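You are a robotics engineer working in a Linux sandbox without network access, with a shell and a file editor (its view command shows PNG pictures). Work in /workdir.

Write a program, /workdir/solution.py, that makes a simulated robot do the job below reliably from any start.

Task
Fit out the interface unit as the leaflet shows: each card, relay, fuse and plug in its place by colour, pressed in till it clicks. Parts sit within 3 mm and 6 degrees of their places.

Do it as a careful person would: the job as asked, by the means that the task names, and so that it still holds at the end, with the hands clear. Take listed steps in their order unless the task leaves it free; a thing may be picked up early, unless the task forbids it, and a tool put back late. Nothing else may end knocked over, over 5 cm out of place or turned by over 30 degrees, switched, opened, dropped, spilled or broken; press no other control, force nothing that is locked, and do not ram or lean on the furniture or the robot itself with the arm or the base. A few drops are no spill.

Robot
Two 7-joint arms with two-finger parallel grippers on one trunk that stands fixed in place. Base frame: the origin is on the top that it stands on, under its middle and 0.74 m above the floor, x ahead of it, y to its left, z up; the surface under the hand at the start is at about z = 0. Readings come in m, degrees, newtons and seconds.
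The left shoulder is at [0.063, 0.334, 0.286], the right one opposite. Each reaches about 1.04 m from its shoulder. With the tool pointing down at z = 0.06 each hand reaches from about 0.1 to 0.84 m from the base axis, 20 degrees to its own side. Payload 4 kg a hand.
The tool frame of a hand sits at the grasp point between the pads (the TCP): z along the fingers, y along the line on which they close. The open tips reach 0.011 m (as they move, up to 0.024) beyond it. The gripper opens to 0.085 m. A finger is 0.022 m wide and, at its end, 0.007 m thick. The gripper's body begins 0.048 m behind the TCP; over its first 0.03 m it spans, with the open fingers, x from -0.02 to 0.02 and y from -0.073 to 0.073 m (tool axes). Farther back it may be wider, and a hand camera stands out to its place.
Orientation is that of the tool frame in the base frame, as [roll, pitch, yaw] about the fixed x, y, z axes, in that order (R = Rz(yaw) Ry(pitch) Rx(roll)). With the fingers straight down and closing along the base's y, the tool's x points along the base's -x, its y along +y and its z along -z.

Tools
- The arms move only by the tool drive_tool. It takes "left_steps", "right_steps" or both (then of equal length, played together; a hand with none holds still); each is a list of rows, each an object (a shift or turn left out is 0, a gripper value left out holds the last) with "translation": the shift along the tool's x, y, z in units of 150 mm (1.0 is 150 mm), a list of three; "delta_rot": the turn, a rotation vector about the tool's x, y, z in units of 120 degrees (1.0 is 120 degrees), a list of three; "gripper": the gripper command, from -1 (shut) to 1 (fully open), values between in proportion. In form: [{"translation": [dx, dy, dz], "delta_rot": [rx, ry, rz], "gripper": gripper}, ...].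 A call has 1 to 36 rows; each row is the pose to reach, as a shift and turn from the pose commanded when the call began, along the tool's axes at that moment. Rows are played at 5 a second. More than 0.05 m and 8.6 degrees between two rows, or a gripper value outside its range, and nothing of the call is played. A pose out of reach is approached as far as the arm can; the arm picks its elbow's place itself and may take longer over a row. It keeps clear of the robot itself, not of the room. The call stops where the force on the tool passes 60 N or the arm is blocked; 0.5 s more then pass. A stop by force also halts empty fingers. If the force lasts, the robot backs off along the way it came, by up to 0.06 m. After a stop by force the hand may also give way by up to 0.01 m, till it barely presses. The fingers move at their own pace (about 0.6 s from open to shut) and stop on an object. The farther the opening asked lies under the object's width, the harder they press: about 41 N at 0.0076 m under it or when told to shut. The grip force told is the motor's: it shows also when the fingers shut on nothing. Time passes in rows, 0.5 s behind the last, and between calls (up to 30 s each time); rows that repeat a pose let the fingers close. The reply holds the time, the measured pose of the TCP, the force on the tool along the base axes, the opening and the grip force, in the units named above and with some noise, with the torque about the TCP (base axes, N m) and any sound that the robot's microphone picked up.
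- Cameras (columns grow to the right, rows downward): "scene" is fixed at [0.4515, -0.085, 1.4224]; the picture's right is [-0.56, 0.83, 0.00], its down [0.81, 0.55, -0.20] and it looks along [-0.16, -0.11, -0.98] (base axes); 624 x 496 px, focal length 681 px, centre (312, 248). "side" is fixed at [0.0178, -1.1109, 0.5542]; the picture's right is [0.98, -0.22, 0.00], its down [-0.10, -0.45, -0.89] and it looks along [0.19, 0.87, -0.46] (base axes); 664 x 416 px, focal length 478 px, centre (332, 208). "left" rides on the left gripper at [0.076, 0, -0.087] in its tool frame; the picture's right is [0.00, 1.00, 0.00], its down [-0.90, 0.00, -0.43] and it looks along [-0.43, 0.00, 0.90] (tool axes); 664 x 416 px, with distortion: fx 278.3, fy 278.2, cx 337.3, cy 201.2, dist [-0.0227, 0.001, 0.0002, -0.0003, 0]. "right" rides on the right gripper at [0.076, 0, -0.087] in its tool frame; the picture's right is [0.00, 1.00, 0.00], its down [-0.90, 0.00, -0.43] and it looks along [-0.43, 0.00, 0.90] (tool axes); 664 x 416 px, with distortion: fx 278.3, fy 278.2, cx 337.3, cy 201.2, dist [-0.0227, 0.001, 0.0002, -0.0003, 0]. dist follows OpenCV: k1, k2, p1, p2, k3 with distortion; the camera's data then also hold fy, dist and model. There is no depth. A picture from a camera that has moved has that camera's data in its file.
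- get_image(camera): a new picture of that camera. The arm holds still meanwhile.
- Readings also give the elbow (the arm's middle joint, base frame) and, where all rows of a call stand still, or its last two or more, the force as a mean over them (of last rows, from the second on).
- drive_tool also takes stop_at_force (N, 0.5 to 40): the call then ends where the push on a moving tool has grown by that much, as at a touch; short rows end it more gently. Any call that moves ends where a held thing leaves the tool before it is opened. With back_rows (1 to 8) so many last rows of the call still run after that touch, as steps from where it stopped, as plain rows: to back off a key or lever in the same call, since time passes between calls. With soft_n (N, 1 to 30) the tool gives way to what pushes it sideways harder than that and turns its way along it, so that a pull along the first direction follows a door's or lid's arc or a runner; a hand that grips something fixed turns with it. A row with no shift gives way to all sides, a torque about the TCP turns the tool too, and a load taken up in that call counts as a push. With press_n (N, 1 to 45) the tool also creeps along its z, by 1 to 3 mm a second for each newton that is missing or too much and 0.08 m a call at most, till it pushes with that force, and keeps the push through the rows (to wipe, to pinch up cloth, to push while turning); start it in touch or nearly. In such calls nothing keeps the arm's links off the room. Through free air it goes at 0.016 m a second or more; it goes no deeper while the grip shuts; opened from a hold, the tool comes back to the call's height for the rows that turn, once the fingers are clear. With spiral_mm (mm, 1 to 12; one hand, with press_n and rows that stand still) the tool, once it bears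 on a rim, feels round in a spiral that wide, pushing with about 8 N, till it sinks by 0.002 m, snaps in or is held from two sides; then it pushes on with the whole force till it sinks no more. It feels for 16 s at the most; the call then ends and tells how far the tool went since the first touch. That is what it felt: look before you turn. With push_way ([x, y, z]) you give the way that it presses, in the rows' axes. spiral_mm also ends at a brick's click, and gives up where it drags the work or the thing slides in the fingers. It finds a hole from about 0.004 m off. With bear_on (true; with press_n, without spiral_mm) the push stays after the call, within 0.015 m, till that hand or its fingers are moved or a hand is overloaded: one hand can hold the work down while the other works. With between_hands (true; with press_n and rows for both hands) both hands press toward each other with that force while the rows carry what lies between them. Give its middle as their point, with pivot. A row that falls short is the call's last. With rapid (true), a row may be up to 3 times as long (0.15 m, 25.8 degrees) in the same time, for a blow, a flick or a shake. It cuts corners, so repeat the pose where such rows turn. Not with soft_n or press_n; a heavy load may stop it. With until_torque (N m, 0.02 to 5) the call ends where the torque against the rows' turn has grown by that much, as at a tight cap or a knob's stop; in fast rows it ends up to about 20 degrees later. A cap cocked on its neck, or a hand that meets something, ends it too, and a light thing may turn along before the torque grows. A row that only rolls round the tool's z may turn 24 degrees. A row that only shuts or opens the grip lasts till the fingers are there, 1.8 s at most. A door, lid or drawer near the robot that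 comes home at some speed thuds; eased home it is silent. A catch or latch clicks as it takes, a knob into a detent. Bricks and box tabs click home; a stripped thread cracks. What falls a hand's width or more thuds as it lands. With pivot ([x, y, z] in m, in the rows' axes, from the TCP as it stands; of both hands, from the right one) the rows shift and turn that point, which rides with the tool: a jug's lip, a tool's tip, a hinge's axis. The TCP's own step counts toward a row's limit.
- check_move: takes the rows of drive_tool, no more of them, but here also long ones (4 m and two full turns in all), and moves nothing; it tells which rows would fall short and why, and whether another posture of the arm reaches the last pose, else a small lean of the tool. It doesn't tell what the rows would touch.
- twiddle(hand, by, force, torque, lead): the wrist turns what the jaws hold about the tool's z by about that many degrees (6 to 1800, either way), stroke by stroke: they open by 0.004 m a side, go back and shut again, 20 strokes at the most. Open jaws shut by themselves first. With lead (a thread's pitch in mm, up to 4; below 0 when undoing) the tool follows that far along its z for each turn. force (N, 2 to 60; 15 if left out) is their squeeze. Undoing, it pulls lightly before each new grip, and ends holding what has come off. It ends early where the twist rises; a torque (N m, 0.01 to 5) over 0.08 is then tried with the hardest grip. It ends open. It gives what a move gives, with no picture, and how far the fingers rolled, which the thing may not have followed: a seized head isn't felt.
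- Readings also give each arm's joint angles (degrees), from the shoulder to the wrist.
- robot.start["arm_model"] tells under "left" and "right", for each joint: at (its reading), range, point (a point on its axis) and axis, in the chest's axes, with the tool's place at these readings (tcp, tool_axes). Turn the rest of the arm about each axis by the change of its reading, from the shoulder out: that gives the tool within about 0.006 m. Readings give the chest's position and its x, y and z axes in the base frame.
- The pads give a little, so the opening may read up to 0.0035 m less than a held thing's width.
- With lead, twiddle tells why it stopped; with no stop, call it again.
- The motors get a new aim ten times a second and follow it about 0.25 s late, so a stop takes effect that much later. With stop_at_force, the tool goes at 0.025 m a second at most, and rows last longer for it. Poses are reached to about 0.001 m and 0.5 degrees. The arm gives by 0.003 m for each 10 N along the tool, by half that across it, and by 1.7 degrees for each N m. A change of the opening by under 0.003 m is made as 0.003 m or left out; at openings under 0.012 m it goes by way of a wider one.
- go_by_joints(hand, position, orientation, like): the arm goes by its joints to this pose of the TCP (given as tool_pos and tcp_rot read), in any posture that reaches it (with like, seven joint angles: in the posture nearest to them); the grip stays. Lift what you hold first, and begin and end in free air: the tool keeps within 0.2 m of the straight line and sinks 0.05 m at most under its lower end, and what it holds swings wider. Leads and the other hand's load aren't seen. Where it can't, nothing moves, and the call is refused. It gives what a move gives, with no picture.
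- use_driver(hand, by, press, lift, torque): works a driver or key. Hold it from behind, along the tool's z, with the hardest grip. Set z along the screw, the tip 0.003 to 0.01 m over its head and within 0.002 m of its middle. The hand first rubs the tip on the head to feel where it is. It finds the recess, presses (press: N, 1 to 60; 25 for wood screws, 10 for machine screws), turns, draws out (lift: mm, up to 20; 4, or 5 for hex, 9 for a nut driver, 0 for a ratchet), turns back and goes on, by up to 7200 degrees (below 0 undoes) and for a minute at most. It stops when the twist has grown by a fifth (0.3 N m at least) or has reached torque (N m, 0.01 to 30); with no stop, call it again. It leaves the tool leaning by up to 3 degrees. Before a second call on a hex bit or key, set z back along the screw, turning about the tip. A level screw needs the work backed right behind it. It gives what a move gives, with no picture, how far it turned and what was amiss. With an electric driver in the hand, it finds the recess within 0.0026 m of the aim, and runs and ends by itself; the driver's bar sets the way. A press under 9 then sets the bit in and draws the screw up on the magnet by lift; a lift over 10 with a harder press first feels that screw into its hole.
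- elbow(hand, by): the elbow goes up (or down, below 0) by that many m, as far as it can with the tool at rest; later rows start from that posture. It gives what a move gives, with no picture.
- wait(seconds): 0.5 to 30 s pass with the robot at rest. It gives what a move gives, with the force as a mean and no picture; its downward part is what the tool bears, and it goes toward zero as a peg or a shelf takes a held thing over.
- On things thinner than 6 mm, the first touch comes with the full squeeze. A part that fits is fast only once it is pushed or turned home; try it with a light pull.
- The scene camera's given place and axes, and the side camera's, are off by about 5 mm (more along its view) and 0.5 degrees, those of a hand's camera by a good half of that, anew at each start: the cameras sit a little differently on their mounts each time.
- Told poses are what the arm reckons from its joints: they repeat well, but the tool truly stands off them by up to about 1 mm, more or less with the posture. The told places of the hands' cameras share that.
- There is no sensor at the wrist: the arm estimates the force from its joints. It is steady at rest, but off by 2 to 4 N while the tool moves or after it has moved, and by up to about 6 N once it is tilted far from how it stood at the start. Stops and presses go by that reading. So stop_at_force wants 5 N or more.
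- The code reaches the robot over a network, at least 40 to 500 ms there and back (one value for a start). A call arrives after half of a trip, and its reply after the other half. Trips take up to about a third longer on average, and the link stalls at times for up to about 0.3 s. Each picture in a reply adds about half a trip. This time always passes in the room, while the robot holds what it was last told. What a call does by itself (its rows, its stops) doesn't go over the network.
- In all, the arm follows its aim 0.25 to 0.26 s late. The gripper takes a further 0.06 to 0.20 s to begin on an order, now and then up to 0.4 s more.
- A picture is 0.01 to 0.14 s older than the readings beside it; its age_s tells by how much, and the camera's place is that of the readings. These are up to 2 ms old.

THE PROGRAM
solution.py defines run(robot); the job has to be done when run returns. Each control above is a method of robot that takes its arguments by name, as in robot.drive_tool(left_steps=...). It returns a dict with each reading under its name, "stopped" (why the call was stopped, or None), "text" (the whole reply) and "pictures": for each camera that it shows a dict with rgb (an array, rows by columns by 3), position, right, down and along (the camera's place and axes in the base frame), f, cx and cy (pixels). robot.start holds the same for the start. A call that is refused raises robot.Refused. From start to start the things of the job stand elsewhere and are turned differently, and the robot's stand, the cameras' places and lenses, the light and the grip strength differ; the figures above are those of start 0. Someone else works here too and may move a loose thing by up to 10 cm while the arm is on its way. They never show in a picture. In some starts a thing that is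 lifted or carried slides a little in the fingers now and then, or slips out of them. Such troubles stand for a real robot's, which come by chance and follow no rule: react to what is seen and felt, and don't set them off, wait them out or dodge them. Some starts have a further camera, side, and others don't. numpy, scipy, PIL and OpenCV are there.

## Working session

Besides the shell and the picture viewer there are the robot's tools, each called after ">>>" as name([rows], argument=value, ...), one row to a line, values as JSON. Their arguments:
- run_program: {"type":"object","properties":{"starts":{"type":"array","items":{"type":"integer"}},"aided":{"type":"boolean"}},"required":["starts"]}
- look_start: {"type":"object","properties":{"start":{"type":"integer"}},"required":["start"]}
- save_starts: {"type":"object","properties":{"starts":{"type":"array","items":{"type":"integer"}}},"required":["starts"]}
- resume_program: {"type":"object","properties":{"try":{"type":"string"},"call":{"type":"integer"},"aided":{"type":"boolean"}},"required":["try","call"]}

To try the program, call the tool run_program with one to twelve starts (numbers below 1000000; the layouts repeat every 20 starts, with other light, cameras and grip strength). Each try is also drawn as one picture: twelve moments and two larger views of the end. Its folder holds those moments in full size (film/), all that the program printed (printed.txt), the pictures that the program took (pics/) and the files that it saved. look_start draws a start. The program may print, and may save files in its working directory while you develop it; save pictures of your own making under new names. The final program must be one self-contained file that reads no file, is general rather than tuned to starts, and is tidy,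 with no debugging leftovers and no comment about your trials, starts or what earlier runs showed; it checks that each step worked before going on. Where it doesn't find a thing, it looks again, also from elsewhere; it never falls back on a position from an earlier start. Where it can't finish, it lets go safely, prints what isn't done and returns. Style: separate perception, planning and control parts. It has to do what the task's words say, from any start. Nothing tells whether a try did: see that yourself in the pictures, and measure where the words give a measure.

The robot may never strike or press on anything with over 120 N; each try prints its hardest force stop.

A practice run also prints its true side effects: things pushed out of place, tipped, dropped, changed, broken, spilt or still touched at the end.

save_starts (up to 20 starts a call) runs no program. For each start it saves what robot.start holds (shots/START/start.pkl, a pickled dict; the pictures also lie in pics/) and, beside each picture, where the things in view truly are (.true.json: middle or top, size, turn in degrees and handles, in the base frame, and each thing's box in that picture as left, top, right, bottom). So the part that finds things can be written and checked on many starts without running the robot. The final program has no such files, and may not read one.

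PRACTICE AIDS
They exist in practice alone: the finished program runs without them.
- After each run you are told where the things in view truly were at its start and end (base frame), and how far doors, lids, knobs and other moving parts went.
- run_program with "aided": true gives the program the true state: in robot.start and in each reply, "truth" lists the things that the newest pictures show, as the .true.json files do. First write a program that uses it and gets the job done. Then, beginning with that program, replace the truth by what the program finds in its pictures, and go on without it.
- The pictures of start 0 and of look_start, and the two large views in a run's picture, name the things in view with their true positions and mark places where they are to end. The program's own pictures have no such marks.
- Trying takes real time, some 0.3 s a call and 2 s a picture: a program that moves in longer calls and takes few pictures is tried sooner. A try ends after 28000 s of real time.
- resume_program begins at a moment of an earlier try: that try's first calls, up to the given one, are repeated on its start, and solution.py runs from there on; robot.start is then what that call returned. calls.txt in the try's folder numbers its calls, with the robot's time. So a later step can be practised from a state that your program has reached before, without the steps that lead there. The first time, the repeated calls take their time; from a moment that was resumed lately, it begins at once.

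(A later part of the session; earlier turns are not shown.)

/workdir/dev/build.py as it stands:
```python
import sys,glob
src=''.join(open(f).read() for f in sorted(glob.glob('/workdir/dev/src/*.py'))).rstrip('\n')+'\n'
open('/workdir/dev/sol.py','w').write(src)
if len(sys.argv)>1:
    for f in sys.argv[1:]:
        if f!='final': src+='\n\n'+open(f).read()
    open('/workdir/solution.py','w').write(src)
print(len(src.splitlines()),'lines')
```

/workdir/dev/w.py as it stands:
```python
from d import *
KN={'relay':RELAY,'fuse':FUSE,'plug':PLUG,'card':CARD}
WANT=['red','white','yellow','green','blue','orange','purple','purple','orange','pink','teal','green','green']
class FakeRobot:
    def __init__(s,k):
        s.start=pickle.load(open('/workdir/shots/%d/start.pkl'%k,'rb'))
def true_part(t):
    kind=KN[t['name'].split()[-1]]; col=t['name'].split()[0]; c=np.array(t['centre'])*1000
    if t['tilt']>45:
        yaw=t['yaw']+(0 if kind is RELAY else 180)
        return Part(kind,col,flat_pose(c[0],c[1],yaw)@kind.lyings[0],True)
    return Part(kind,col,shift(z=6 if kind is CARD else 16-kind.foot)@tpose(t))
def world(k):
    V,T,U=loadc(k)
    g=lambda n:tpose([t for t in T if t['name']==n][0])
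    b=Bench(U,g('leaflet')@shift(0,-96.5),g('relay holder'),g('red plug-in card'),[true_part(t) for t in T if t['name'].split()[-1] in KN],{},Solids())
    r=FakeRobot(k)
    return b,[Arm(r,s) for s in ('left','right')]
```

```bash
cd /workdir && cat dev/src/33_grip.py dev/src/40_arm.py
```

```text
# ======================================================================================================================
# Planning: grips, and transfers of a part from one place to another
# ======================================================================================================================

GRIP_PLAY = 10.0     # how much wider than a part the fingers are as they come down around it
LEAST_GAP = 2.0      # between the fingers and anything that they must not touch
MOST_TILT = 58.0     # of the tool from the vertical


@dataclass(eq=False)
class Grip:
    pose: np.ndarray   # of the tool in the part's frame
    axis: int          # of the part, along which the fingers close
    width: float
    cost: float


@dataclass(eq=False)
class Transfer:
    """A way to take a part to a target pose, with the postures above both ends."""
    part: Part
    arm: "Arm"
    grip: Grip
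    target: np.ndarray
    above_source: np.ndarray
    above_target: np.ndarray
    cost: float
    staged: bool = False        # the target is a free place on the bench
    onward: "Transfer" = None   # how the part is meant to get on from there


@lru_cache(maxsize=None)
def grip_table(kind, axis):
    """Tool poses (angles x offsets) that close along an axis of the part, and how much of it the pads then cover."""
    hold = kind.holds[axis]
    middle = hold.poses[0] @ pose_of(np.roll(np.eye(3), axis - 1, axis=0))
    half = np.roll(hold.half[0], 1 - axis)
    tip = finger_tip(2 * half[1])
    offsets = [(x, 0, depth - tip) for x in range(-14, 15, 2) for depth in np.arange(-4, 16, 1.0)]
    poses = turn("y", np.arange(0, 360, 5))[:, None] @ pose_of(position=offsets)
    section = np.array([(x, 0, z, 1) for x in np.linspace(-0.95, 0.95, 20) * half[0]
                        for z in np.linspace(-0.95, 0.95, 20) * half[2]])
    shares = []
    for row in poses:
        x, _, z, _ = np.moveaxis(inverse(row) @ section.T, -2, 0)
        shares.append(((np.abs(x) < PAD_WIDTH / 2) & (z < tip) & (z > tip - PAD_LENGTH)).mean(-1))
    return middle @ poses, 4 * half[0] * half[2] * np.array(shares)


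def tilts(tools):
    return angles_to(tools[..., :3, 2], -UP)


def way_out(pose, axis):
    """The steepest way along which open fingers can leave a part that they flank along one of its axes."""
    return unit(UP - pose[2, axis] * pose[:3, axis])


def jaws_around(width):
    """The room that the fingers need to come down around a part and close on it."""
    return fingers(width + GRIP_PLAY, width) + finger_links(width + GRIP_PLAY).grown(1.5)


def fitting_grips(part, ends, least_area=40):
    """Grips whose fingers keep clear at all the ends, each of which is a pose of the part with the obstacles there."""
    kind, grips = part.kind, []
    for axis, hold in kind.holds.items():
        slope = max(abs(pose[2, axis]) for pose, _ in ends)
        if slope > 0.8 or (axis == kind.spare_axis and not part.loose):
            continue
        width = 2 * hold.half[0, axis]
        poses, areas = grip_table(kind, axis)
        leans = np.array([tilts(pose @ poses) for pose, _ in ends])
        costs = 1.5 * np.log(400 / np.clip(areas, 1, 400)) + 0.5 * ((leans / 45) ** 2).sum(0) + areas / 4000
        costs[(areas < least_area) | (leans > MOST_TILT).any(0)] = np.inf
        jaws = jaws_around(width)
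        flanges = kind.solids[kind.solids.half[:, axis] > width / 2 + 3]
        for pose, obstacles in ends:
            around = obstacles.near(apply(pose, kind.middle), 190) + flanges.at(pose)
            for away in (0, 15, 35) if abs(pose[2, axis]) > 0.1 else (0,):
                left = np.isfinite(costs)
                tools = shift(*away * way_out(pose, axis)) @ pose @ poses[left]
                gaps = around.gaps(tools[:, None] @ jaws.poses, jaws, 5)
                costs[left] += np.where(gaps < LEAST_GAP, np.inf, 0 if away else 0.12 * (5 - gaps))
        for row, offset in enumerate(costs.argmin(1)):
            if np.isfinite(costs[row, offset]):
                grips += [Grip(poses[row, offset] @ flip, axis, width, costs[row, offset] + slope) for flip in HALF_TURNS]
    return grips


def reach_costs(arm, grips, poses, lift, obstacles):
    """For a part in each of the poses and each of the grips: the posture above it, and its cost (inf if none)."""
    tools = (poses[:, None] @ np.array([grip.pose for grip in grips])).reshape(-1, 4, 4)
    postures, costs = arm.kinematics.best_postures(tools, lift, obstacles)
    for height in (0, lift / 2, lift):
        left = np.isfinite(costs)
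        gaps = obstacles.gaps(raised(tools[left, None], height) @ HAND_BODY.poses, HAND_BODY, 20)
        costs[left] += np.where(gaps < 6, np.inf, (20 - gaps) / 25)
    widths = np.tile([grip.width for grip in grips], len(poses))
    for width in set(widths):
        left, jaws = np.isfinite(costs) & (widths == width), jaws_around(width)
        costs[left] += np.where(obstacles.gaps(tools[left, None] @ jaws.poses, jaws, 5) < LEAST_GAP, np.inf, 0)
    return postures.reshape(len(poses), len(grips), 7), costs.reshape(len(poses), len(grips))


def transfers(part, arm, grips, targets, obstacles, most=None):
    """The ways in which an arm can take a part to any of the targets, with the given grips or the best few of them."""
    if not grips or not len(targets):
        return []
    (starts,), (costs,) = reach_costs(arm, grips, part.pose[None], part.kind.lift, obstacles)
    costs = costs + [grip.cost for grip in grips]
    chosen = [i for i in np.argsort(costs)[:most] if np.isfinite(costs[i])]
    if not chosen:
        return []
    ends, end_costs = reach_costs(arm, [grips[i] for i in chosen], np.array(targets), part.kind.lift, obstacles)
    totals = costs[chosen] + end_costs + np.abs(ends - starts[chosen]).max(-1) / 250
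    return [Transfer(part, arm, grips[chosen[j]], targets[i], starts[chosen[j]], ends[i, j], totals[i, j])
            for i, j in zip(*np.nonzero(np.isfinite(totals)))]


def free_places(bench, part, count=14):
    """Places on the bench, spread out and as near the part as may be, with room for it and the fingers."""
    spots = bench.spots(20)[5:-5, 5:-5].reshape(-1, 3)
    room = box(0, 0, (0, 40))
    gaps = bench.things(part).gaps(pose_of(position=spots)[:, None] @ room.poses, room, 150)
    costs = np.linalg.norm(spots - part.centre, axis=1) / 4 - np.minimum(gaps, 110)
    costs[(gaps < 0.7 * part.kind.height + 35) | (spots[:, 0] < 130)] = np.inf
    places = []
    while len(places) < count and np.isfinite(costs.min()):
        places.append(spots[costs.argmin()])
        costs[np.linalg.norm(spots - places[-1], axis=1) < 75] = np.inf
    return places


def layouts(places, rest, step):
    """Poses of a part that rests in one way on each of the places, turned in steps of so many degrees."""
    return [shift(*place) @ turn("z", yaw) @ rest for place in places for yaw in range(0, 360, step)]


def plan_direct(part, seat, bench, workspaces):
    """Transfers straight into the socket. The workspaces give the obstacles for each arm."""
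    plans = []
    for target in seat @ part.kind.turns:
        grips = fitting_grips(part, [(part.pose, bench.obstacles(part)), (target, bench.obstacles(part))])
        for arm, obstacles in workspaces.items():
            plans += transfers(part, arm, grips, [target], obstacles)
    return plans


def plan_staged(part, seat, bench, workspaces, rests):
    """Transfers that lay the part on a free place, turned so that it can be taken into the socket from there."""
    places, plans = free_places(bench, part), []
    for rest in rests:
        stages, onward = layouts(places, rest, 30), {}
        grips = fitting_grips(part, [(part.pose, bench.obstacles(part)), (rest, BENCH_TOP)], least_area=12)
        for target in seat @ part.kind.turns if grips else []:
            onward_grips = fitting_grips(part, [(target, bench.obstacles(part)), (rest, BENCH_TOP)])
            for arm, obstacles in workspaces.items():
                for way in transfers(replace(part, pose=target), arm, onward_grips, stages, obstacles, most=4):
                    onward[id(way.target)] = min(way, onward.get(id(way.target), way), key=lambda one: one.cost)
        good = [way.target for way in sorted(onward.values(), key=lambda way: way.cost)[:40]]
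        for arm, obstacles in workspaces.items():
            for way in transfers(part, arm, grips, good, obstacles, most=8):
                then = onward[id(way.target)]
                plans.append(replace(way, cost=then.cost + 0.4 * way.cost + 1, staged=True, onward=then))
    return plans


def plan_clearing(part, bench, workspaces):
    """Transfers that get the part out of a tight spot and onto a free place elsewhere, whichever side comes to rest."""
    places, plans = [place for place in free_places(bench, part, 8) if np.linalg.norm(place - part.centre) > 70], []
    for rest in part.kind.lyings + part.kind.perches:
        grips = fitting_grips(part, [(part.pose, bench.obstacles(part)), (rest, BENCH_TOP)], least_area=12)
        for arm, obstacles in workspaces.items():
            plans += transfers(part, arm, grips, layouts(places, rest, 60), obstacles, most=4)
    return [replace(plan, cost=0.4 * plan.cost + 10, staged=True) for plan in plans]


def plan_transfers(part, seat, bench, workspaces):
    """Sets of transfers for a part, the more direct ones first, each with the cost up to which it is good enough."""
    yield plan_direct(part, seat, bench, workspaces), 7.5
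    yield plan_staged(part, seat, bench, workspaces, part.kind.lyings), 12
    yield plan_staged(part, seat, bench, workspaces, part.kind.perches), np.inf
    yield plan_clearing(part, bench, workspaces), np.inf


def carrying_cost(transfer, obstacles):
    """More the higher the part has to be carried; inf if there is no route for it."""
    start, goal, kinematics = transfer.above_source, transfer.above_target, transfer.arm.kinematics
    laden = hand_bulk(transfer.grip.width) + transfer.part.kind.solids.at(inverse(transfer.grip.pose))
    route = plan_route(kinematics, start, goal, laden, obstacles)
    if not route:
        return np.inf
    climb = route_height(kinematics, [start] + route) - kinematics.forward([start, goal])[0][:, 2, 3].max()
    return max(climb - 70, 0) / 120


def route_cost(transfer, crew):
    """The cost of carrying the part all the way to its socket; inf if an arm cannot get to it or on with it."""
    arm, hand = transfer.arm, hand_bulk(transfer.grip.width + GRIP_PLAY)
    if not plan_route(arm.kinematics, arm.posture, transfer.above_source, hand, crew.workspace(arm)):
        return np.inf
    return sum(carrying_cost(leg, crew.workspace(leg.arm, transfer.part)) for leg in (transfer, transfer.onward) if leg)


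def choose_transfer(parts, seat, crew, earlier):
    """The best transfer of one of the parts toward the seat, unlike the earlier ones; None if there is none."""

    def rating(plan):
        alike = [old for old in earlier if old.staged == plan.staged]
        grips = sum(old.arm is plan.arm and difference(old.grip.pose, plan.grip.pose)[1] < 12 for old in alike)
        places = sum(plan.staged and difference(old.target, plan.target)[0] < 50 for old in alike)
        return (plan.cost + 0.7 * plan.arm.is_parked + 1.2 * grips + 3 * places
                + 2.5 * (plan.part.stray and not plan.staged))

    best, least = None, np.inf
    for sets in zip(*(plan_transfers(part, seat, crew.bench, {arm: crew.workspace(arm, part) for arm in crew.arms})
                      for part in parts)):
        tried = Counter()
        for plan in sorted((plan for plans, _ in sets for plan in plans), key=rating):
            if rating(plan) < least and tried[plan.arm, plan.grip] < 2 and tried.total() < 10:
                tried[plan.arm, plan.grip] += 1
                cost = rating(plan) + route_cost(plan, crew)
                if cost < least:
                    best, least = plan, cost
        if least < sets[0][1]:
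            break
    return best


# ======================================================================================================================
# Control: one arm
# ======================================================================================================================

TOUCH = 9.0         # N, at which a descent stops
LIGHT_PUSH = 18.0   # N, which a part bears on the rim of its socket without turning in the fingers
PUSH = 36.0
FIRM_PUSH = 45.0


class Setback(Exception):
    """A step did not work out; the bench has to be looked at again before the next attempt."""


@dataclass
class Load:
    part: Part          # with the pose from which it was taken
    grip: np.ndarray    # the tool's pose in the part's frame, as last seen
    width: float


def row_of(step):
    return {"translation": (step[:3] / 150).tolist(), "delta_rot": (step[3:] / 120).tolist()}


class Arm:
    """One arm with its hand and camera, driven in this program's units."""

    def __init__(self, robot, side):
        self.robot, self.side = robot, side
        start = robot.start
        chest = pose_of(np.array(start["chest axes"], float).T, 1000 * np.array(start["chest position"]))
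        self.kinematics = Kinematics(start["arm_model"][side], chest)
        self.camera = Camera.of(start["pictures"][side])
        self.load = None     # what the fingers hold
        self.unit = None     # the unit's pose as this arm and its camera make it out
        self.read(start)

    def read(self, reply):
        """Takes in the readings of a reply. If the load has gone, the hand lifts off whatever is below it."""
        rotation = Rotation.from_euler("xyz", reply[f"{self.side}_tcp_rot"], degrees=True).as_matrix()
        self.pose = pose_of(rotation, 1000 * np.array(reply[f"{self.side}_tool_pos"]))
        self.posture = np.array(reply[f"{self.side}_joint angles"], float)
        self.opening = 1000 * reply[f"{self.side}_grip_width"]
        if self.load and self.opening < self.load.width - 4:
            part, self.load = self.load.part, None
            self.rise(50)
            raise Setback(f"the {part} has slipped out of the fingers")
        return reply

    @property
    def parking(self):
        return parked_like(self.posture)

    @property
    def is_parked(self):
        return np.abs(self.posture - self.parking)[[1, 3, 5]].max() < 8

    def stands_as_in(self, posture):
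        """Whether the tool and the links are where the posture puts them; joints that are in line may differ."""
        tools, links = self.kinematics.forward([self.posture, posture])
        return max(difference(*tools)) < 4 and np.abs(links[0] - links[1])[:, :3, 3].max() < 30

    def drive(self, rows, **options):
        try:
            return self.read(self.robot.drive_tool(**{f"{self.side}_steps": rows}, **options))
        except self.robot.Refused as refusal:
            raise Setback(f"a move of the {self.side} arm was refused: {refusal}") from refusal

    def picture(self):
        picture = self.robot.get_image(camera=self.side)["pictures"][self.side]
        return View(self.camera, picture["rgb"], camera_pose(picture), self.pose, self.opening)

    def swing(self, posture):
        """Moves the joints evenly to a posture. Tells whether the arm kept to the postures that were meant."""
        legs = int(np.abs(posture - self.posture)[:6].max() / 50) + 1
        for step in np.linspace(self.posture, posture, legs + 1)[1:]:
            pose = self.kinematics.tool(step)
            angles = Rotation.from_matrix(pose[:3, :3]).as_euler("xyz", degrees=True)
            try:
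                self.check_way(self.read(self.robot.go_by_joints(hand=self.side, position=(pose[:3, 3] / 1000).tolist(),
                                                                 orientation=angles.tolist(), like=step.tolist())))
            except self.robot.Refused:
                self.trace(step)
            if np.abs(self.posture - step).max() > 25:
                return False
        return True

    def trace(self, posture):
        """Leads the tool along the curve that it would take if the joints moved evenly to the posture."""
        count = int(np.abs(posture - self.posture) @ (2, 2, 2, 2, 1, 1, 1) / 5) + 2
        curve = self.kinematics.forward(np.linspace(self.posture, posture, count))[0]
        for first in range(0, count - 1, 36):
            steps = inverse(curve[first]) @ curve[first + 1:first + 37]
            self.check_way(self.drive([row_of(twist_of(step)) for step in steps]))

    def check_way(self, reply):
        if reply["stopped"]:
            raise Setback(f"the {self.side} arm was stopped on its way: {reply['stopped']}")

    def move(self, pose, stride=20.0, **options):
        """Moves the tool along a straight line. Tells whether it arrived."""
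        step = twist_of(inverse(self.pose) @ pose)
        count = min(int(max(np.linalg.norm(step[:3]) / stride, np.linalg.norm(step[3:]) / 4)) + 1, 36)
        reply = self.drive([row_of(step * (i + 1) / count) for i in range(count)], **options)
        distance, angle = difference(self.pose, pose)
        return not reply["stopped"] and distance < 2.5 and angle < 1.5

    def descend(self, pose):
        """Moves gently, up to a touch that is felt twice. Tells whether it arrived."""
        return any(self.move(pose, 5, stop_at_force=TOUCH) for _ in range(2))

    def rise(self, height):
        """Moves straight up, in two goes where a push has left the commanded pose lower than the tool."""
        goal = raised(self.pose, height)
        if not self.move(goal, 12):
            self.move(goal, 12)

    def press(self, force, **options):
        """Pushes straight down with that force. Tells whether something clicked."""
        reply = self.drive([{}] * 10, press_n=force, push_way=(-self.pose[2, :3]).tolist(), **options)
        return "snap" in reply.get("heard", "")

    def push_in(self, goal):
        """Lowers the load into a socket and presses it home, where the tool is at the goal. Tells whether it clicked.

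        On the rim of the socket it feels around for the opening; a load that catches well above it is not forced.
        """
        kind = self.load.part.kind
        rim = goal[2, 3] + kind.foot
        self.move(raised(goal, kind.entry + 18))
        if self.descend(raised(goal, kind.entry + 3)):
            self.descend(raised(goal, kind.foot + 2))
        if self.press(LIGHT_PUSH):
            return True
        for force, reach in ((PUSH, 3), (PUSH, 3), (FIRM_PUSH, 5)):
            if rim - 2 < self.pose[2, 3] < rim + 16 and self.press(force, spiral_mm=reach):
                return True
            if self.pose[2, 3] < rim - 1.5 and self.press(force):
                return True
        return False

    def open_to(self, opening):
        if abs(opening - self.opening) > 1.5:
            self.drive([{"gripper": float(np.clip(2 * opening / FULL_OPENING - 1, -1, 1))}])

    def hand(self):
        """The hand and what it holds, in the tool's frame."""
        held = self.load.part.kind.solids.at(inverse(self.load.grip)) if self.load else Solids()
        return hand_bulk(self.opening) + held
```

```bash
cd /workdir && cat dev/src/41_crew.py dev/src/42_survey.py dev/src/50_job.py
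```

```text
# ======================================================================================================================
# Control: moving about and handling parts
# ======================================================================================================================


class Crew:
    """Both arms, of which one works while the other is parked, and what they know about the bench."""

    def __init__(self, robot):
        self.arms = self.left, self.right = Arm(robot, "left"), Arm(robot, "right")
        self.bench = Bench()

    def other(self, arm):
        return self.right if arm is self.left else self.left

    def workspace(self, arm, without=None):
        """The obstacles for an arm once the other one is parked."""
        other = self.other(arm)
        return self.bench.obstacles(without) + other.kinematics.bulk(other.parking, FULL_OPENING)

    def go(self, arm, posture):
        """Takes an arm to a posture by a clear route. Tells whether there was one."""
        other = self.other(arm)
        obstacles = self.bench.obstacles() + other.kinematics.bulk(other.posture, other.opening)
        for _ in range(3):
            route = plan_route(arm.kinematics, arm.posture, posture, arm.hand(), obstacles)
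            if route is None:
                return False
            if all(arm.swing(step) for step in route) or arm.stands_as_in(posture):
                return True
        return False

    def park(self, arm):
        return arm.is_parked or self.go(arm, arm.parking)

    def travel(self, arm, posture, tool):
        self.park(self.other(arm))
        return self.go(arm, arm.kinematics.reaching(posture, tool))

    def look(self, points, distance, arms=None, **wishes):
        """Takes a picture of the points from about that distance."""
        options = [(cost + arm.is_parked, arm, posture, tool) for arm in arms or self.arms for cost, posture, tool
                   in plan_views(arm, points, distance, self.workspace(arm), self.bench.things(), **wishes)]
        for _, arm, posture, tool in sorted(options, key=lambda option: option[0]):
            if self.travel(arm, posture, tool):
                arm.open_to(FULL_OPENING)
                return arm.picture()
        raise Setback("no camera can get to look at a place")

    def take(self, transfer):
        """Looks at the part once more from above its place, grips it and lifts it."""
        part, arm, grip, lift = transfer.part, transfer.arm, transfer.grip, transfer.part.kind.lift
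        arm.open_to(grip.width + GRIP_PLAY)
        if not self.travel(arm, transfer.above_source, raised(part.pose @ grip.pose, lift)):
            raise Setback(f"there is no clear route to the {part}")
        fit = refit_part(arm.picture(), part, self.bench.things(part))
        if fit.support < 0.3 or fit.support + fit.agreement < 0.75:
            raise Setback(f"the {part} is not where it was")
        part.pose = fit.pose
        goal = part.pose @ grip.pose
        ready = shift(*35 * way_out(part.pose, grip.axis)) @ goal
        arm.move(ready)
        if not arm.descend(goal):
            arm.move(ready)
            arm.rise(lift - 35)
            raise Setback(f"the fingers met something on their way down to the {part}")
        arm.open_to(0)
        if abs(arm.opening - grip.width) > 3.5:
            arm.open_to(grip.width + GRIP_PLAY)
            arm.move(ready)
            arm.rise(lift - 35)
            raise Setback(f"the fingers did not close properly on the {part}")
        self.bench.parts.remove(part)
        offset = twist_of(inverse(goal) @ arm.pose) * (1, 0, 1, 0, 1, 0)   # what the closing fingers do not even out
        arm.load = Load(part, grip.pose @ twist(offset), grip.width)
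        arm.rise(lift)

    def carry(self, transfer):
        """Carries the load to above its target."""
        arm, part = transfer.arm, transfer.arm.load.part
        if not self.travel(arm, transfer.above_target, raised(transfer.target @ arm.load.grip, part.kind.lift)):
            raise Setback(f"there is no clear route for the {part}")

    def measure_grip(self, arm):
        """Sees how the load sits in the fingers now. Returns the picture."""
        view = arm.picture()
        fit = fit_held(view, arm.load.part, arm.load.grip)
        if fit.support < 0.15 or fit.agreement < 0.25:
            raise Setback(f"the {arm.load.part} does not show in the fingers as it should")
        arm.load.grip = inverse(fit.pose) @ view.tool
        return view

    def release(self, arm, **state):
        """Lets go of the load and lifts the hand off it. Returns the part, with what is new in its state."""
        part, width, arm.load = arm.load.part, arm.load.width, None
        arm.open_to(width + GRIP_PLAY - 2)
        arm.rise(min(part.kind.lift, 70))
        return replace(part, **state)

    def lay_down(self, transfer):
        arm = transfer.arm
        self.carry(transfer)
        goal = transfer.target @ arm.load.grip
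        arm.move(raised(goal, 30))
        arm.descend(raised(goal, -0.5))
        self.bench.parts.append(self.release(arm, pose=transfer.target, loose=True, stray=False))

    def insert(self, transfer):
        """Pushes the load into its socket till it clicks, and lets go. Returns the fitted part."""
        arm, part = transfer.arm, transfer.arm.load.part
        self.carry(transfer)
        place, level = inverse(self.bench.unit) @ transfer.target, arm.pose[2, 3]
        for aside in (0, 1.5, -1.5):
            view = self.measure_grip(arm)
            if arm.push_in(self.sight_unit(arm, view, place) @ place @ shift(aside) @ arm.load.grip):
                return self.release(arm, pose=transfer.target, loose=False, stray=False)
            arm.rise(level - arm.pose[2, 3])
        raise Setback(f"the {part} does not click into its socket")

    def sight_unit(self, arm, view, place):
        """The unit's pose as the arm makes it out in its present posture, to be exact around a place on it."""
        blockers = joined(part.bulk for part in self.bench.fitted.values())
        blockers += arm.load.part.kind.solids.at(view.tool @ inverse(arm.load.grip)).grown(2)
        fit = fit_edges([view], UNIT, arm.unit, arm.unit @ place, (0.4, 0.4, 0.2, 0, 0, 0.1), blockers=blockers,
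                        reaches=(3, 2, 1.5))
        return fit.pose if fit.support > 0.35 else arm.unit

    def unload(self):
        """Returns whatever is held to where it was taken from, or else sets it down on what is below it."""
        for arm in self.arms:
            if arm.load:
                part, goal = arm.load.part, arm.load.part.pose @ arm.load.grip
                postures, costs = arm.kinematics.best_postures(goal[None], part.kind.lift, self.workspace(arm))
                if not (np.isfinite(costs[0]) and self.travel(arm, postures[0], raised(goal, part.kind.lift))):
                    goal = raised(arm.pose, -arm.pose[2, 3])
                if not arm.descend(goal) and not part.loose:
                    arm.press(12, spiral_mm=3)
                self.bench.parts.append(self.release(arm))


# ======================================================================================================================
# Control: looking around
# ======================================================================================================================

# Stretches of the bench that one picture covers, in the unit's frame: middle, width, depth and the camera's distance.
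OVERVIEWS = [((330, -20, 0), 400, 480, 440), ((130, -190, 0), 400, 200, 420), ((30, 60, 0), 500, 260, 440),
             ((-270, -40, 80), 360, 400, 380)]


class Surveyor:
    """Takes the hand cameras to where perception needs pictures from, and keeps the knowledge of the bench fresh."""

    def __init__(self, crew):
        self.crew, self.bench, self.look = crew, crew.bench, crew.look
        self.slots = SLOTS       # those of the rack that are thought to hold a card
        self.up_to_date = False

    def find_unit(self):
        views = []
        for y in (0, 150, -150, 0, 300, -300):
            views.append(self.look(patch((310, y, 0), 300, 760), 440, [self.crew.right], earlier=views))
            balance_camera(views[-1])
            fit = locate_unit(views[-1])
            if fit.support > 0.5:
                self.bench.unit = flat_pose(*fit.pose[:2, 3], heading(fit.pose))
                self.bench.unexplored = ROOM_FOR_ANYTHING.at(self.bench.unit)
                return
        raise Setback("the unit does not show")

    def calibrate(self, arm):
        """Learns how the arm's camera sits and where the unit is for this arm, from several pictures of the unit."""
        views, points = [], apply(self.bench.unit, patch((20, 0, 35), 260, 140))
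        while arm.unit is None:
            if len(views) == 8:
                raise Setback(f"the {arm.side} camera cannot be calibrated")
            views.append(self.look(points, 255, [arm], earlier=views, aslant=len(views) > 3))
            if arm is self.crew.left and len(views) == 1:
                balance_camera(views[0])
            if len(views) >= 3:
                arm.unit = calibrate(views, self.bench.unit)
        self.bench.unit = arm.unit

    def read_leaflet(self):
        """The colour of the part for each socket."""
        views, plan = [], self.bench.leaflet @ PLAN
        for _ in range(4):
            views.append(self.look(apply(plan, patch((0, 0, 4), 110, 60)), 210, earlier=views, line=-plan[:3, 2]))
            colours = read_leaflet(views[-1], fit_upright(views[-1:], LEAFLET, self.bench.leaflet, 3, 0.5).pose)
            if colours:
                return colours
        raise Setback("the leaflet cannot be read")

    def distrust(self):
        """Notes that things may no longer be where they were seen."""
        if self.up_to_date:
            self.slots, self.up_to_date = self.bench.filled_slots(), False

    def survey(self):
        """Finds everything that can be moved, and looks again from elsewhere while something is missing."""
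        bench, views = self.bench, []
        for arm in self.crew.arms:
            self.crew.park(arm)
        for aslant in (False, True, True):
            bench.parts, bench.unexplored = [], ROOM_FOR_ANYTHING.at(bench.unit)
            for i, (middle, width, depth, distance) in enumerate(OVERVIEWS):
                views.append(self.look(apply(bench.unit, patch(middle, width, depth)), distance - 60 * aslant,
                                       earlier=views[i::len(OVERVIEWS)] if aslant else views, aslant=aslant))
            found = self.find_fixtures(views)
            if found:
                self.find_parts(views)
                if not bench.missing():
                    break
        if not found:
            raise Setback("the leaflet, the holder or the rack does not show")
        bench.unexplored, self.up_to_date = Solids(), True

    def find_fixtures(self, views):
        """Locates the leaflet, the rack and the holder. Tells whether all three showed."""
        bench = self.bench
        range_of_rack = (bench.unit @ shift(-250, -20), (250, 350), 90) if bench.rack is None else (bench.rack, 130, 45)
        bench.leaflet = bench.holder = bench.rack = None
        bench.leaflet = locate(views, LEAFLET, bench.unit @ shift(100, 160), (150, 400), 45, 25, bench.things())
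        level, paint = (106, COLOURS[CARD]) if self.slots else (40, "rose")
        bench.rack = locate(views, rack_with_cards(self.slots), *range_of_rack, level, bench.things(), paint)
        if bench.leaflet is None or bench.rack is None:
            return False
        cards = joined(CARD.solids.at(bench.rack @ slot) for slot in SLOTS if bench.lacks(CARD))
        bench.holder = locate(views, HOLDER, bench.unit @ shift(250, -20), (250, 350), 90, HOLDER_TOP,
                              bench.things() + cards, "rose")
        bench.unexplored = ROOM_FOR_SMALL_PARTS + cards
        return bench.holder is not None

    def find_parts(self, overviews):
        """Looks into the rack and the holder, then on the bench for what is missing, and at last on top of things."""
        bench = self.bench
        if bench.lacks(CARD):
            view = self.look(apply(bench.rack, patch((0, 0, 108), 190, 130)), 240, earlier=overviews[len(OVERVIEWS):])
            bench.rack, cards = cards_in_rack([view], bench.rack, self.slots, replace(bench, rack=None).things())
            bench.parts += cards
        close = [self.look(apply(bench.holder, patch((0, 0, 40), 170, 100)), 220, earlier=overviews[len(OVERVIEWS):])]
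        bench.holder, parts = parts_in_holder(close, bench.holder, replace(bench, holder=None).things())
        bench.parts += parts
        for spots, blockers in ((bench.spots(3, 12), bench.things().grown(4)), (bench.ledges(3, 12), bench.things())):
            for kind, colour in sorted(bench.missing(), key=lambda need: -need[0].height):
                cue = kind.cue(colour)
                for place in spot_paint(overviews + close, cue, spots, blockers, bench.lookalikes(cue)):
                    is_new = all(np.linalg.norm(part.centre - place) > 22 for part in bench.parts)
                    if is_new and (kind, colour) in bench.missing():
                        bench.parts += self.inspect(kind, colour, place, close)

    def inspect(self, kind, colour, place, close):
        """The part at a place, if any, as seen from two sides or more. Adds its pictures to the close views."""
        points, distance = patch(place, kind.height + 20), 175 + 0.8 * kind.height
        blockers, lookalikes = self.bench.things() + BENCH_TOP, self.bench.lookalikes(kind.cue(colour))
        views = [view for view in close if np.linalg.norm(view.eye - place) < distance + 70
                 and view.sees(points, blockers).all()][-1:] or [self.look(points, distance)]
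        for strictness in (1.0, 0.9, 0.7):
            views.append(self.look(points, distance, earlier=views, aslant=True))
            close += [view for view in views if view not in close]
            fits = identify_loose(views, kind, colour, place, blockers)
            if is_clear_cut(kind, fits, 0.5 * strictness, 0.87):
                return [Part(kind, colour, fits[0].pose, loose=True)]
            if len(views) > 2:
                fits = identify_stray(views, kind, colour, place, blockers, lookalikes)
                if not fits or fits[0].merit < 0.15:
                    break
                if is_clear_cut(kind, fits, 0.55 * strictness, 0.9 / strictness ** 0.5):
                    return [Part(kind, colour, fits[0].pose, loose=True, stray=True)]
        return []

    def check_unit(self):
        """Looks the unit over, and strikes off each fitted part that none of the pictures shows in its seat."""
        bench, views, doubtful = self.bench, [], dict(self.bench.fitted)
        while doubtful and len(views) < 6:
            first = next(iter(doubtful.values()))
            views.append(self.look(patch(first.centre + 15 * UP, 60), 200 + first.kind.height / 2, earlier=views))
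            doubtful = {number: part for number, part in doubtful.items()
                        if not is_in_place(views[-1], part, bench.in_unit(without=part))}
        for number in doubtful:
            del bench.fitted[number]
            self.distrust()


# ======================================================================================================================
# The job
# ======================================================================================================================

ATTEMPTS = 8   # at one step, each with a fresh look at the bench
LAYINGS = 4    # how often in a row a part may be laid down to be taken in another way


class Job:
    def __init__(self, robot):
        self.crew = Crew(robot)
        self.bench = self.crew.bench
        self.surveyor = Surveyor(self.crew)
        self.colours = []                       # for each socket, from the leaflet
        self.tried = [[] for _ in SOCKETS]      # for each socket, the transfers begun so far

    def do(self):
        self.surveyor.find_unit()
        for arm in (self.crew.right, self.crew.left):
            self.surveyor.calibrate(arm)
        if not self.persist(self.read_leaflet):
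            return
        for _ in range(2):
            for number in self.empty_sockets():
                self.persist(self.fill, number)
            self.surveyor.check_unit()
            if not self.empty_sockets():
                break

    def persist(self, step, *arguments):
        """Tries a step till it works, starting anew with empty hands after each setback. Tells whether it worked."""
        setbacks = Counter()
        while setbacks.total() < ATTEMPTS and max(setbacks.values(), default=0) < ATTEMPTS / 2:
            try:
                self.crew.unload()
                if not self.surveyor.up_to_date:
                    self.surveyor.survey()
                step(*arguments)
                return True
            except Setback as setback:
                print(f"Setback: {setback}.")
                setbacks[str(setback)] += 1
                self.surveyor.distrust()
        return False

    def read_leaflet(self):
        self.colours = self.surveyor.read_leaflet()

    def fill(self, number):
        """Brings a part of the right kind and colour into a socket, by way of the bench if it has to be turned."""
        (kind, seat), colour = SOCKETS[number], self.colours[number]
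        for _ in range(LAYINGS + 1):
            parts = [part for part in self.bench.parts if part.kind is kind and part.colour == colour]
            strays = [part for part in parts if part.stray]
            transfer = choose_transfer(strays or parts, self.bench.unit @ seat, self.crew, self.tried[number])
            if transfer is None:
                raise Setback(f"no {colour} {kind.name} can be {'reached' if parts else 'found'}")
            self.tried[number].append(transfer)
            self.crew.take(transfer)
            if not transfer.staged:
                self.bench.fitted[number] = self.crew.insert(transfer)
                return
            self.crew.lay_down(transfer)
        raise Setback(f"the {colour} {kind.name} cannot be turned to suit its socket")

    def empty_sockets(self):
        return [number for number in range(len(SOCKETS)) if number not in self.bench.fitted]

    def leave(self):
        """Puts down whatever is still held, and folds the arms away."""
        for step in (self.crew.unload, *(partial(self.crew.park, arm) for arm in self.crew.arms)):
            try:
                step()
            except Setback as setback:
                print(f"While leaving, {setback}.")

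    def report(self):
        if not self.colours:
            return "Not done: no part is fitted."
        left = [f"the {self.colours[i]} {SOCKETS[i][0].name} (place {i + 1})" for i in self.empty_sockets()]
        return f"Not done: {', '.join(left)}." if left else "Done: every part has clicked in and shows in its place."


def run(robot):
    job = Job(robot)
    try:
        job.do()
    except Setback as setback:
        print(f"Giving up: {setback}.")
    finally:
        job.leave()
        print(job.report())
```

```bash
cd /workdir && ls runs/035_start202 runs/035_start202/film && ls runs/035_start202/pics | tail -8 && cat dev/k.py dev/d.py && grep -n "plug" runs/035_start202/log.txt | cut -c1-220
```

```text
runs/035_start202:
calls.txt
film
film.png
keep.pkl
log.txt
pics
printed.txt
solution.py

runs/035_start202/film:
00_0s.png
01_29s.png
02_74s.png
03_104s.png
04_144s.png
05_191s.png
06_271s.png
07_337s.png
08_418s.png
09_519s.png
10_724s.png
11_805s.png
343_right.json
343_right.png
352_right.json
352_right.png
363_right.json
363_right.png
365_right.json
365_right.png
from w import *
def keep(run):
    K=pickle.load(open(glob.glob('/workdir/runs/%s*'%run)[0]+'/keep.pkl','rb'))
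    for k in K:
        k['V']=[View(Camera(**v['cam']),v['image'].astype(np.float32),v['told'],v['tool'],v['opening']) for v in k['views']]
        if 'kind' in k: k['K']=KN[k['kind']]
    return K
if __name__=='__main__':
    K=keep(sys.argv[1]); ims=[]
    for k in K:
        if k['n'] in list(map(int,sys.argv[2:])) and k.get('pose') is not None:
            v=k['V'][-1]; sc=2 if k['K'] is CARD else 5 if k['tag']!='held' else 3
            it=[(k['K'],k['pose'])]
            if k['tag']=='held': it.append((k['K'],v.tool@inverse(k['grip']),(0,0,255)))
            a=draw(v,it,sc,400); 
            uv=(v.pixels(apply(k['pose'],k['K'].middle))+.5)*sc
            raw=draw(v,[],sc); x0=int(np.clip(uv[0]-200,0,raw.shape[1]-400)); y0=int(np.clip(uv[1]-200,0,raw.shape[0]-400))
            ims+=[label(raw[y0:y0+400,x0:x0+400].copy(),'%s %d'%(k['tag'],k['n'])),a]
    save('/workdir/view/k.png',ims,4)
import sys,pickle,glob,numpy as np,cv2,time
sys.path.insert(0,'/workdir/dev')
import subprocess; subprocess.run([sys.executable,'/workdir/dev/build.py'],stdout=subprocess.DEVNULL)
from sol import *
import sol
from cam import save
np.set_printoptions(suppress=True,linewidth=200,precision=2)
RUNS={}
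for f in ['runs/009_start0']+sorted(glob.glob('/workdir/runs/010_*'))+sorted(glob.glob('/workdir/runs/011_*')):
    s=int(f.split('start')[-1])
    if s not in (25,26,30): RUNS[s%20]=f if f[0]=='/' else '/workdir/'+f
def load(k):
    V=pickle.load(open(RUNS[k]+'/views.pkl','rb')); cams={}; out={}; truth={}
    for v in V:
        c=cams.setdefault(v['side'],Camera.of(v['pic']))
        w=View(c,v['pic']['rgb'].astype(np.float32),camera_pose(v['pic']),v['tool'],v['opening']); w.side=v['side']; w.truth=v['truth']; w.name=v['name']
        out[v['name']]=w
        for t in v['truth']: truth.setdefault((t['name'],tuple(t['centre'])) if t['name']!='leaflet' else 'leaflet',t)
    return out,list(truth.values())
def draw(view,items,sc=2,crop=None,gamma=0.8,dots=False):
    im=cv2.resize((255*(np.clip(view.image,0,255)/255)**gamma).astype(np.uint8),None,fx=sc,fy=sc,interpolation=cv2.INTER_CUBIC)
    allp=[]
    for shape,pose,*col in items:
        col=col[0] if col else (255,0,0)
        E=apply(pose,shape.edges.reshape(-1,3)).reshape(-1,2,3)
        P=np.concatenate([np.linspace(a,b,int(np.linalg.norm(view.pixels(a)-view.pixels(b)).clip(0,600)*sc/5)+2) for a,b in E])
        P=P[view.sees(P,shape.solids.at(pose))]
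        uv=(view.pixels(P)+0.5)*sc-0.5; allp.append(uv)
        for p in uv: cv2.circle(im,(int(p[0]*16),int(p[1]*16)),9,col,-1,cv2.LINE_AA,4)
    if crop:
        uv=np.concatenate(allp)
        if len(uv):
            c=(uv.min(0)+uv.max(0))/2; x0=int(np.clip(c[0]-crop/2,0,im.shape[1]-crop)); y0=int(np.clip(c[1]-crop/2,0,im.shape[0]-crop)); im=im[y0:y0+crop,x0:x0+crop]
        else: im=im[:crop,:crop]
    return np.ascontiguousarray(im)
def label(im,t): cv2.putText(im,str(t),(3,13),0,0.45,(255,255,0),1,cv2.LINE_AA); return im
def tpose(t): return flat_pose(t['centre'][0]*1000,t['centre'][1]*1000,t['yaw'])
def loadc(k):
    V,T=load(k); C=pickle.load(open('/workdir/dev/cal.pkl','rb'))[k]
    for n,s in (('mid','R'),('left','L')): V[n].camera.correction,V[n].camera.gains=C[s][1:]
    return V,T,C['R'][0]
def yawpose(t,z=0): return shift(z=z)@tpose(t)
29: 126.0 #36 holder -90 ['purple relay', 'purple relay', 'orange relay', 'green plug']
37: 179.1 #54 identify green plug 2 [ 139.  -246.5] ['0.62/0.84', '0.26/0.79', '0.25/0.81'] None
113: 682.7 #263 == socket 11 green plug  left  cost 0.6 grip 0.5 w 15 tilt 0/0 cam-0.0 [279.9 -81.4] cpu 71
114: 692.2 #266 refit green plug sup 0.89 agr 0.72 seen 0.94 moved [0.4 0.4 0.  0.  0.  0.2] truth None
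115: 702.7 #272 held green plug sup 0.50 agr 0.90 seen 0.78 moved [-0.1  0.1 -0.1 -0.   0.   0. ] truth None
119: 716.0 #279 == socket 12 green plug loose left STAGED cost 7.2 grip 1.9 w 27 tilt 20/20 cam-0.3 [ 420.2 -357.2] cpu 74
120: 722.2 #282 refit green plug sup 0.75 agr 0.94 seen 1.00 moved [ 0.   0.4 -0.7 -1.2 -0.  -0. ] truth None
121: 742.8 #291 == socket 12 green plug loose right  cost 5.2 grip 3.7 w 27 tilt 50/40 cam+0.6 [ 279.9 -121.4] cpu 75
122: 755.7 #297 refit green plug sup 0.55 agr 0.61 seen 1.00 moved [ 0.1 -0.7 -0.7 -0.   0.   0. ] truth None
123: 773.7 #305 held green plug sup 0.66 agr 0.80 seen 0.82 moved [-0.4  0.7 -0.3 -0.   0.   0. ] truth None
138: 793.3 #316 inplace True green plug sup 0.54 agr 1.00 seen 0.88 0.6 0.2
139: 793.3 #316 inplace True green plug sup 0.59 agr 0.99 seen 0.79 0.9 0.5
```

View /workdir/runs/035_start202/film.png

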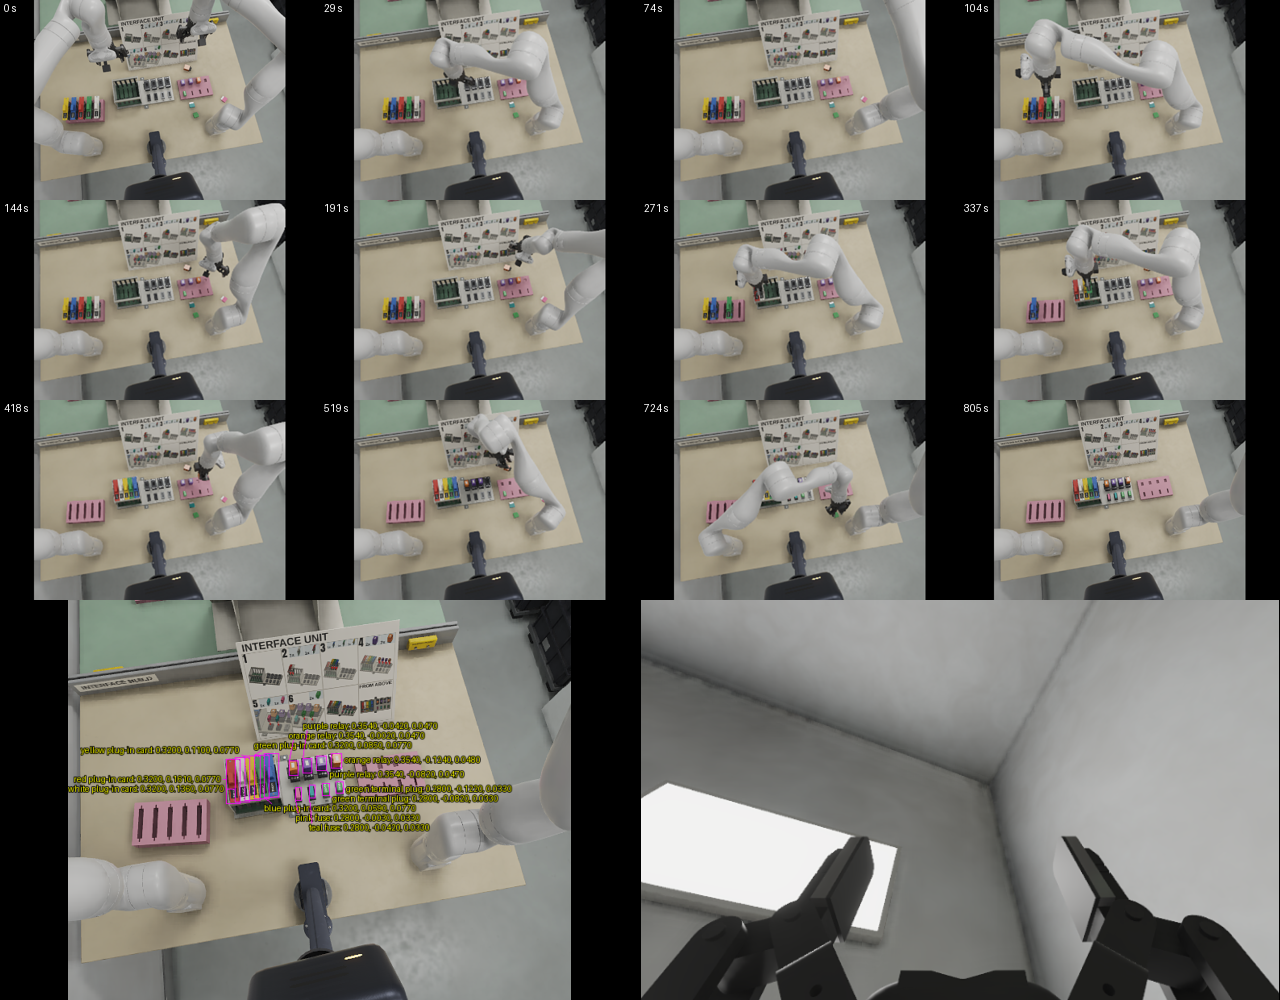

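```bash
cd /workdir && sed -n 88,145p runs/035_start202/log.txt | cut -c1-200; python3 - <<'E'
import cv2,numpy as np
ims=[cv2.imread('/workdir/runs/035_start202/pics/%s_right.png'%n) for n in ('352','363','365')]
ims=[cv2.resize(i,None,fx=1.5,fy=1.5,interpolation=cv2.INTER_CUBIC) for i in ims[1:]]
cv2.imwrite('/workdir/view/a.png',np.vstack(ims))
E
```

```text
 481.9 #180 refit purple relay sup 0.70 agr 0.63 seen 1.00 moved [ 1.1  0.2 -0.   0.   0.   0.1] truth None
 492.6 #186 held purple relay sup 0.47 agr 0.84 seen 0.74 moved [-0.1 -0.3 -0.1  0.   0.1 -0. ] truth None
 492.6 #186  sight [0.4 0.  0.3]
 500.7 #190   press 18.0  [ 0.3 -0.7 -9.6] F [-2.3, -2.7, 17.5] w 28.1 snap 
 504.6 #192   move short [ 1.2 -0.7  7.5] ang 0.0
 505.8 #193 == socket 8 orange relay loose right  cost 7.2 grip 4.9 w 28 tilt 35/55 cam-0.8 [ 353.9 -121.3] cpu 61
 517.1 #195 refit orange relay sup 0.82 agr 0.96 seen 1.00 moved [ 0.   0.3 -0.2 -0.   0.   0. ] truth None
 534.7 #202 held orange relay sup 0.50 agr 0.98 seen 0.65 moved [ 0.3  0.3  0.2 -0.   0.1  0. ] truth None
 534.7 #202  sight [0.5 0.  0.6]
 542.8 #206   press 18.0  [ 0.4 -0.8 -2.8] F [-0.8, -4.5, 17.3] w 28.1 None 
 550.0 #207   press 36.0 3 [ 0.4 -4.6 -7.3] F [1.0, -0.7, 2.6] w 28.1 snap : it sank and bears again, or is held from two sides; the commanded pose is now 
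 553.5 #209 == socket 9 pink fuse loose right  cost 7.1 grip 4.3 w 30 tilt 57/30 cam-0.5 [279.8  -1.4] cpu 63
 566.2 #214 refit pink fuse sup 0.61 agr 0.91 seen 1.00 moved [-0.   0.7 -0.5  0.3 -0.  -0. ] truth None
 589.2 #223 held pink fuse sup 0.58 agr 0.86 seen 0.74 moved [-0.1  0.3  0.  -0.  -0.1  0. ] truth None
 589.2 #223  sight [ 0.  -0.2  0.4]
 597.4 #227   press 18.0  [ 0.4  0.7 -1.7] F [0.8, -3.4, 18.6] w 29.6 None 
 602.1 #228   press 36.0 3 [  0.   -2.8 -13.9] F [0.2, 0.0, 0.9] w 29.6 snap : it sank and bears again, or is held from two sides; the commanded pose is now 
 605.7 #230 == socket 10 teal fuse loose right STAGED cost 7.8 grip 3.4 w 30 tilt 23/23 cam-0.4 [ 428.2 -385. ] cpu 67
 614.6 #233 refit teal fuse sup 0.57 agr 0.93 seen 1.00 moved [ 0.   0.4  0.3 -0.2  0.   0. ] truth None
 633.4 #242 == socket 10 teal fuse loose left  cost 5.1 grip 4.3 w 30 tilt 47/40 cam-0.6 [279.8 -41.4] cpu 68
 652.1 #248 refit teal fuse sup 0.75 agr 0.95 seen 1.00 moved [-0.  -0.1 -0.6 -0.2  0.   0. ] truth None
 669.5 #256 held teal fuse sup 0.75 agr 0.78 seen 0.77 moved [ 0.6  0.4  1.  -0.  -0.2  0. ] truth None
 669.5 #256  sight [0.4 0.1 0.3]
 677.6 #260   press 18.0  [  0.1   0.2 -12.3] F [0.5, 0.7, 18.3] w 30.0 snap 
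 681.5 #262   move short [ 0.2 -1.3  8.6] ang 0.8
 682.7 #263 == socket 11 green plug  left  cost 0.6 grip 0.5 w 15 tilt 0/0 cam-0.0 [279.9 -81.4] cpu 71
 692.2 #266 refit green plug sup 0.89 agr 0.72 seen 0.94 moved [0.4 0.4 0.  0.  0.  0.2] truth None
 702.7 #272 held green plug sup 0.50 agr 0.90 seen 0.78 moved [-0.1  0.1 -0.1 -0.   0.   0. ] truth None
 702.7 #272  sight [ 0.1 -0.4  0.4]
 710.9 #276   press 18.0  [  0.2  -0.8 -10.7] F [-3.6, 5.5, 17.6] w 14.8 snap 
 714.8 #278   move short [-0.2 -0.8  8.6] ang 0.1
 716.0 #279 == socket 12 green plug loose left STAGED cost 7.2 grip 1.9 w 27 tilt 20/20 cam-0.3 [ 420.2 -357.2] cpu 74
 722.2 #282 refit green plug sup 0.75 agr 0.94 seen 1.00 moved [ 0.   0.4 -0.7 -1.2 -0.  -0. ] truth None
 742.8 #291 == socket 12 green plug loose right  cost 5.2 grip 3.7 w 27 tilt 50/40 cam+0.6 [ 279.9 -121.4] cpu 75
 755.7 #297 refit green plug sup 0.55 agr 0.61 seen 1.00 moved [ 0.1 -0.7 -0.7 -0.   0.   0. ] truth None
 773.7 #305 held green plug sup 0.66 agr 0.80 seen 0.82 moved [-0.4  0.7 -0.3 -0.   0.   0. ] truth None
 773.7 #305  sight [-0.2 -0.  -0. ]
 781.7 #309   press 18.0  [  0.1  -0.7 -11.7] F [-1.9, -1.1, 14.4] w 26.6 snap 
 785.7 #311   move short [-0.4  0.3  5.3] ang 1.1
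 793.3 #316 inplace True red card sup 0.66 agr 0.83 seen 1.00 1.6 0.1
 793.3 #316 inplace True white card sup 0.63 agr 0.70 seen 1.00 1.3 0.4
 793.3 #316 inplace True yellow card sup 0.64 agr 0.81 seen 0.79 1.3 0.2
 793.3 #316 inplace True green card sup 0.60 agr 0.80 seen 0.70 1.5 0.2
 793.3 #316 inplace True blue card sup 0.64 agr 0.82 seen 0.58 1.5 0.4
 793.3 #316 inplace True orange relay sup 0.69 agr 0.74 seen 0.68 0.5 0.3
 793.3 #316 inplace True purple relay sup 0.53 agr 0.65 seen 0.76 0.7 0.5
 793.3 #316 inplace True purple relay sup 0.47 agr 0.94 seen 0.41 0.9 0.3
 793.3 #316 inplace False orange relay sup 0.62 agr 0.95 seen 0.18 1.4 0.4
 793.3 #316 inplace True pink fuse sup 0.56 agr 0.88 seen 0.74 1.1 0.2
 793.3 #316 inplace True teal fuse sup 0.57 agr 1.00 seen 0.86 0.3 0.1
 793.3 #316 inplace True green plug sup 0.54 agr 1.00 seen 0.88 0.6 0.2
 793.3 #316 inplace True green plug sup 0.59 agr 0.99 seen 0.79 0.9 0.5
 798.9 #318 inplace True orange relay sup 0.46 agr 0.56 seen 1.00 1.5 0.5
 804.5 #320 >>> Done: every part has clicked in and shows in its place.
 804.5 #320 END cpu 79 rss 224
```

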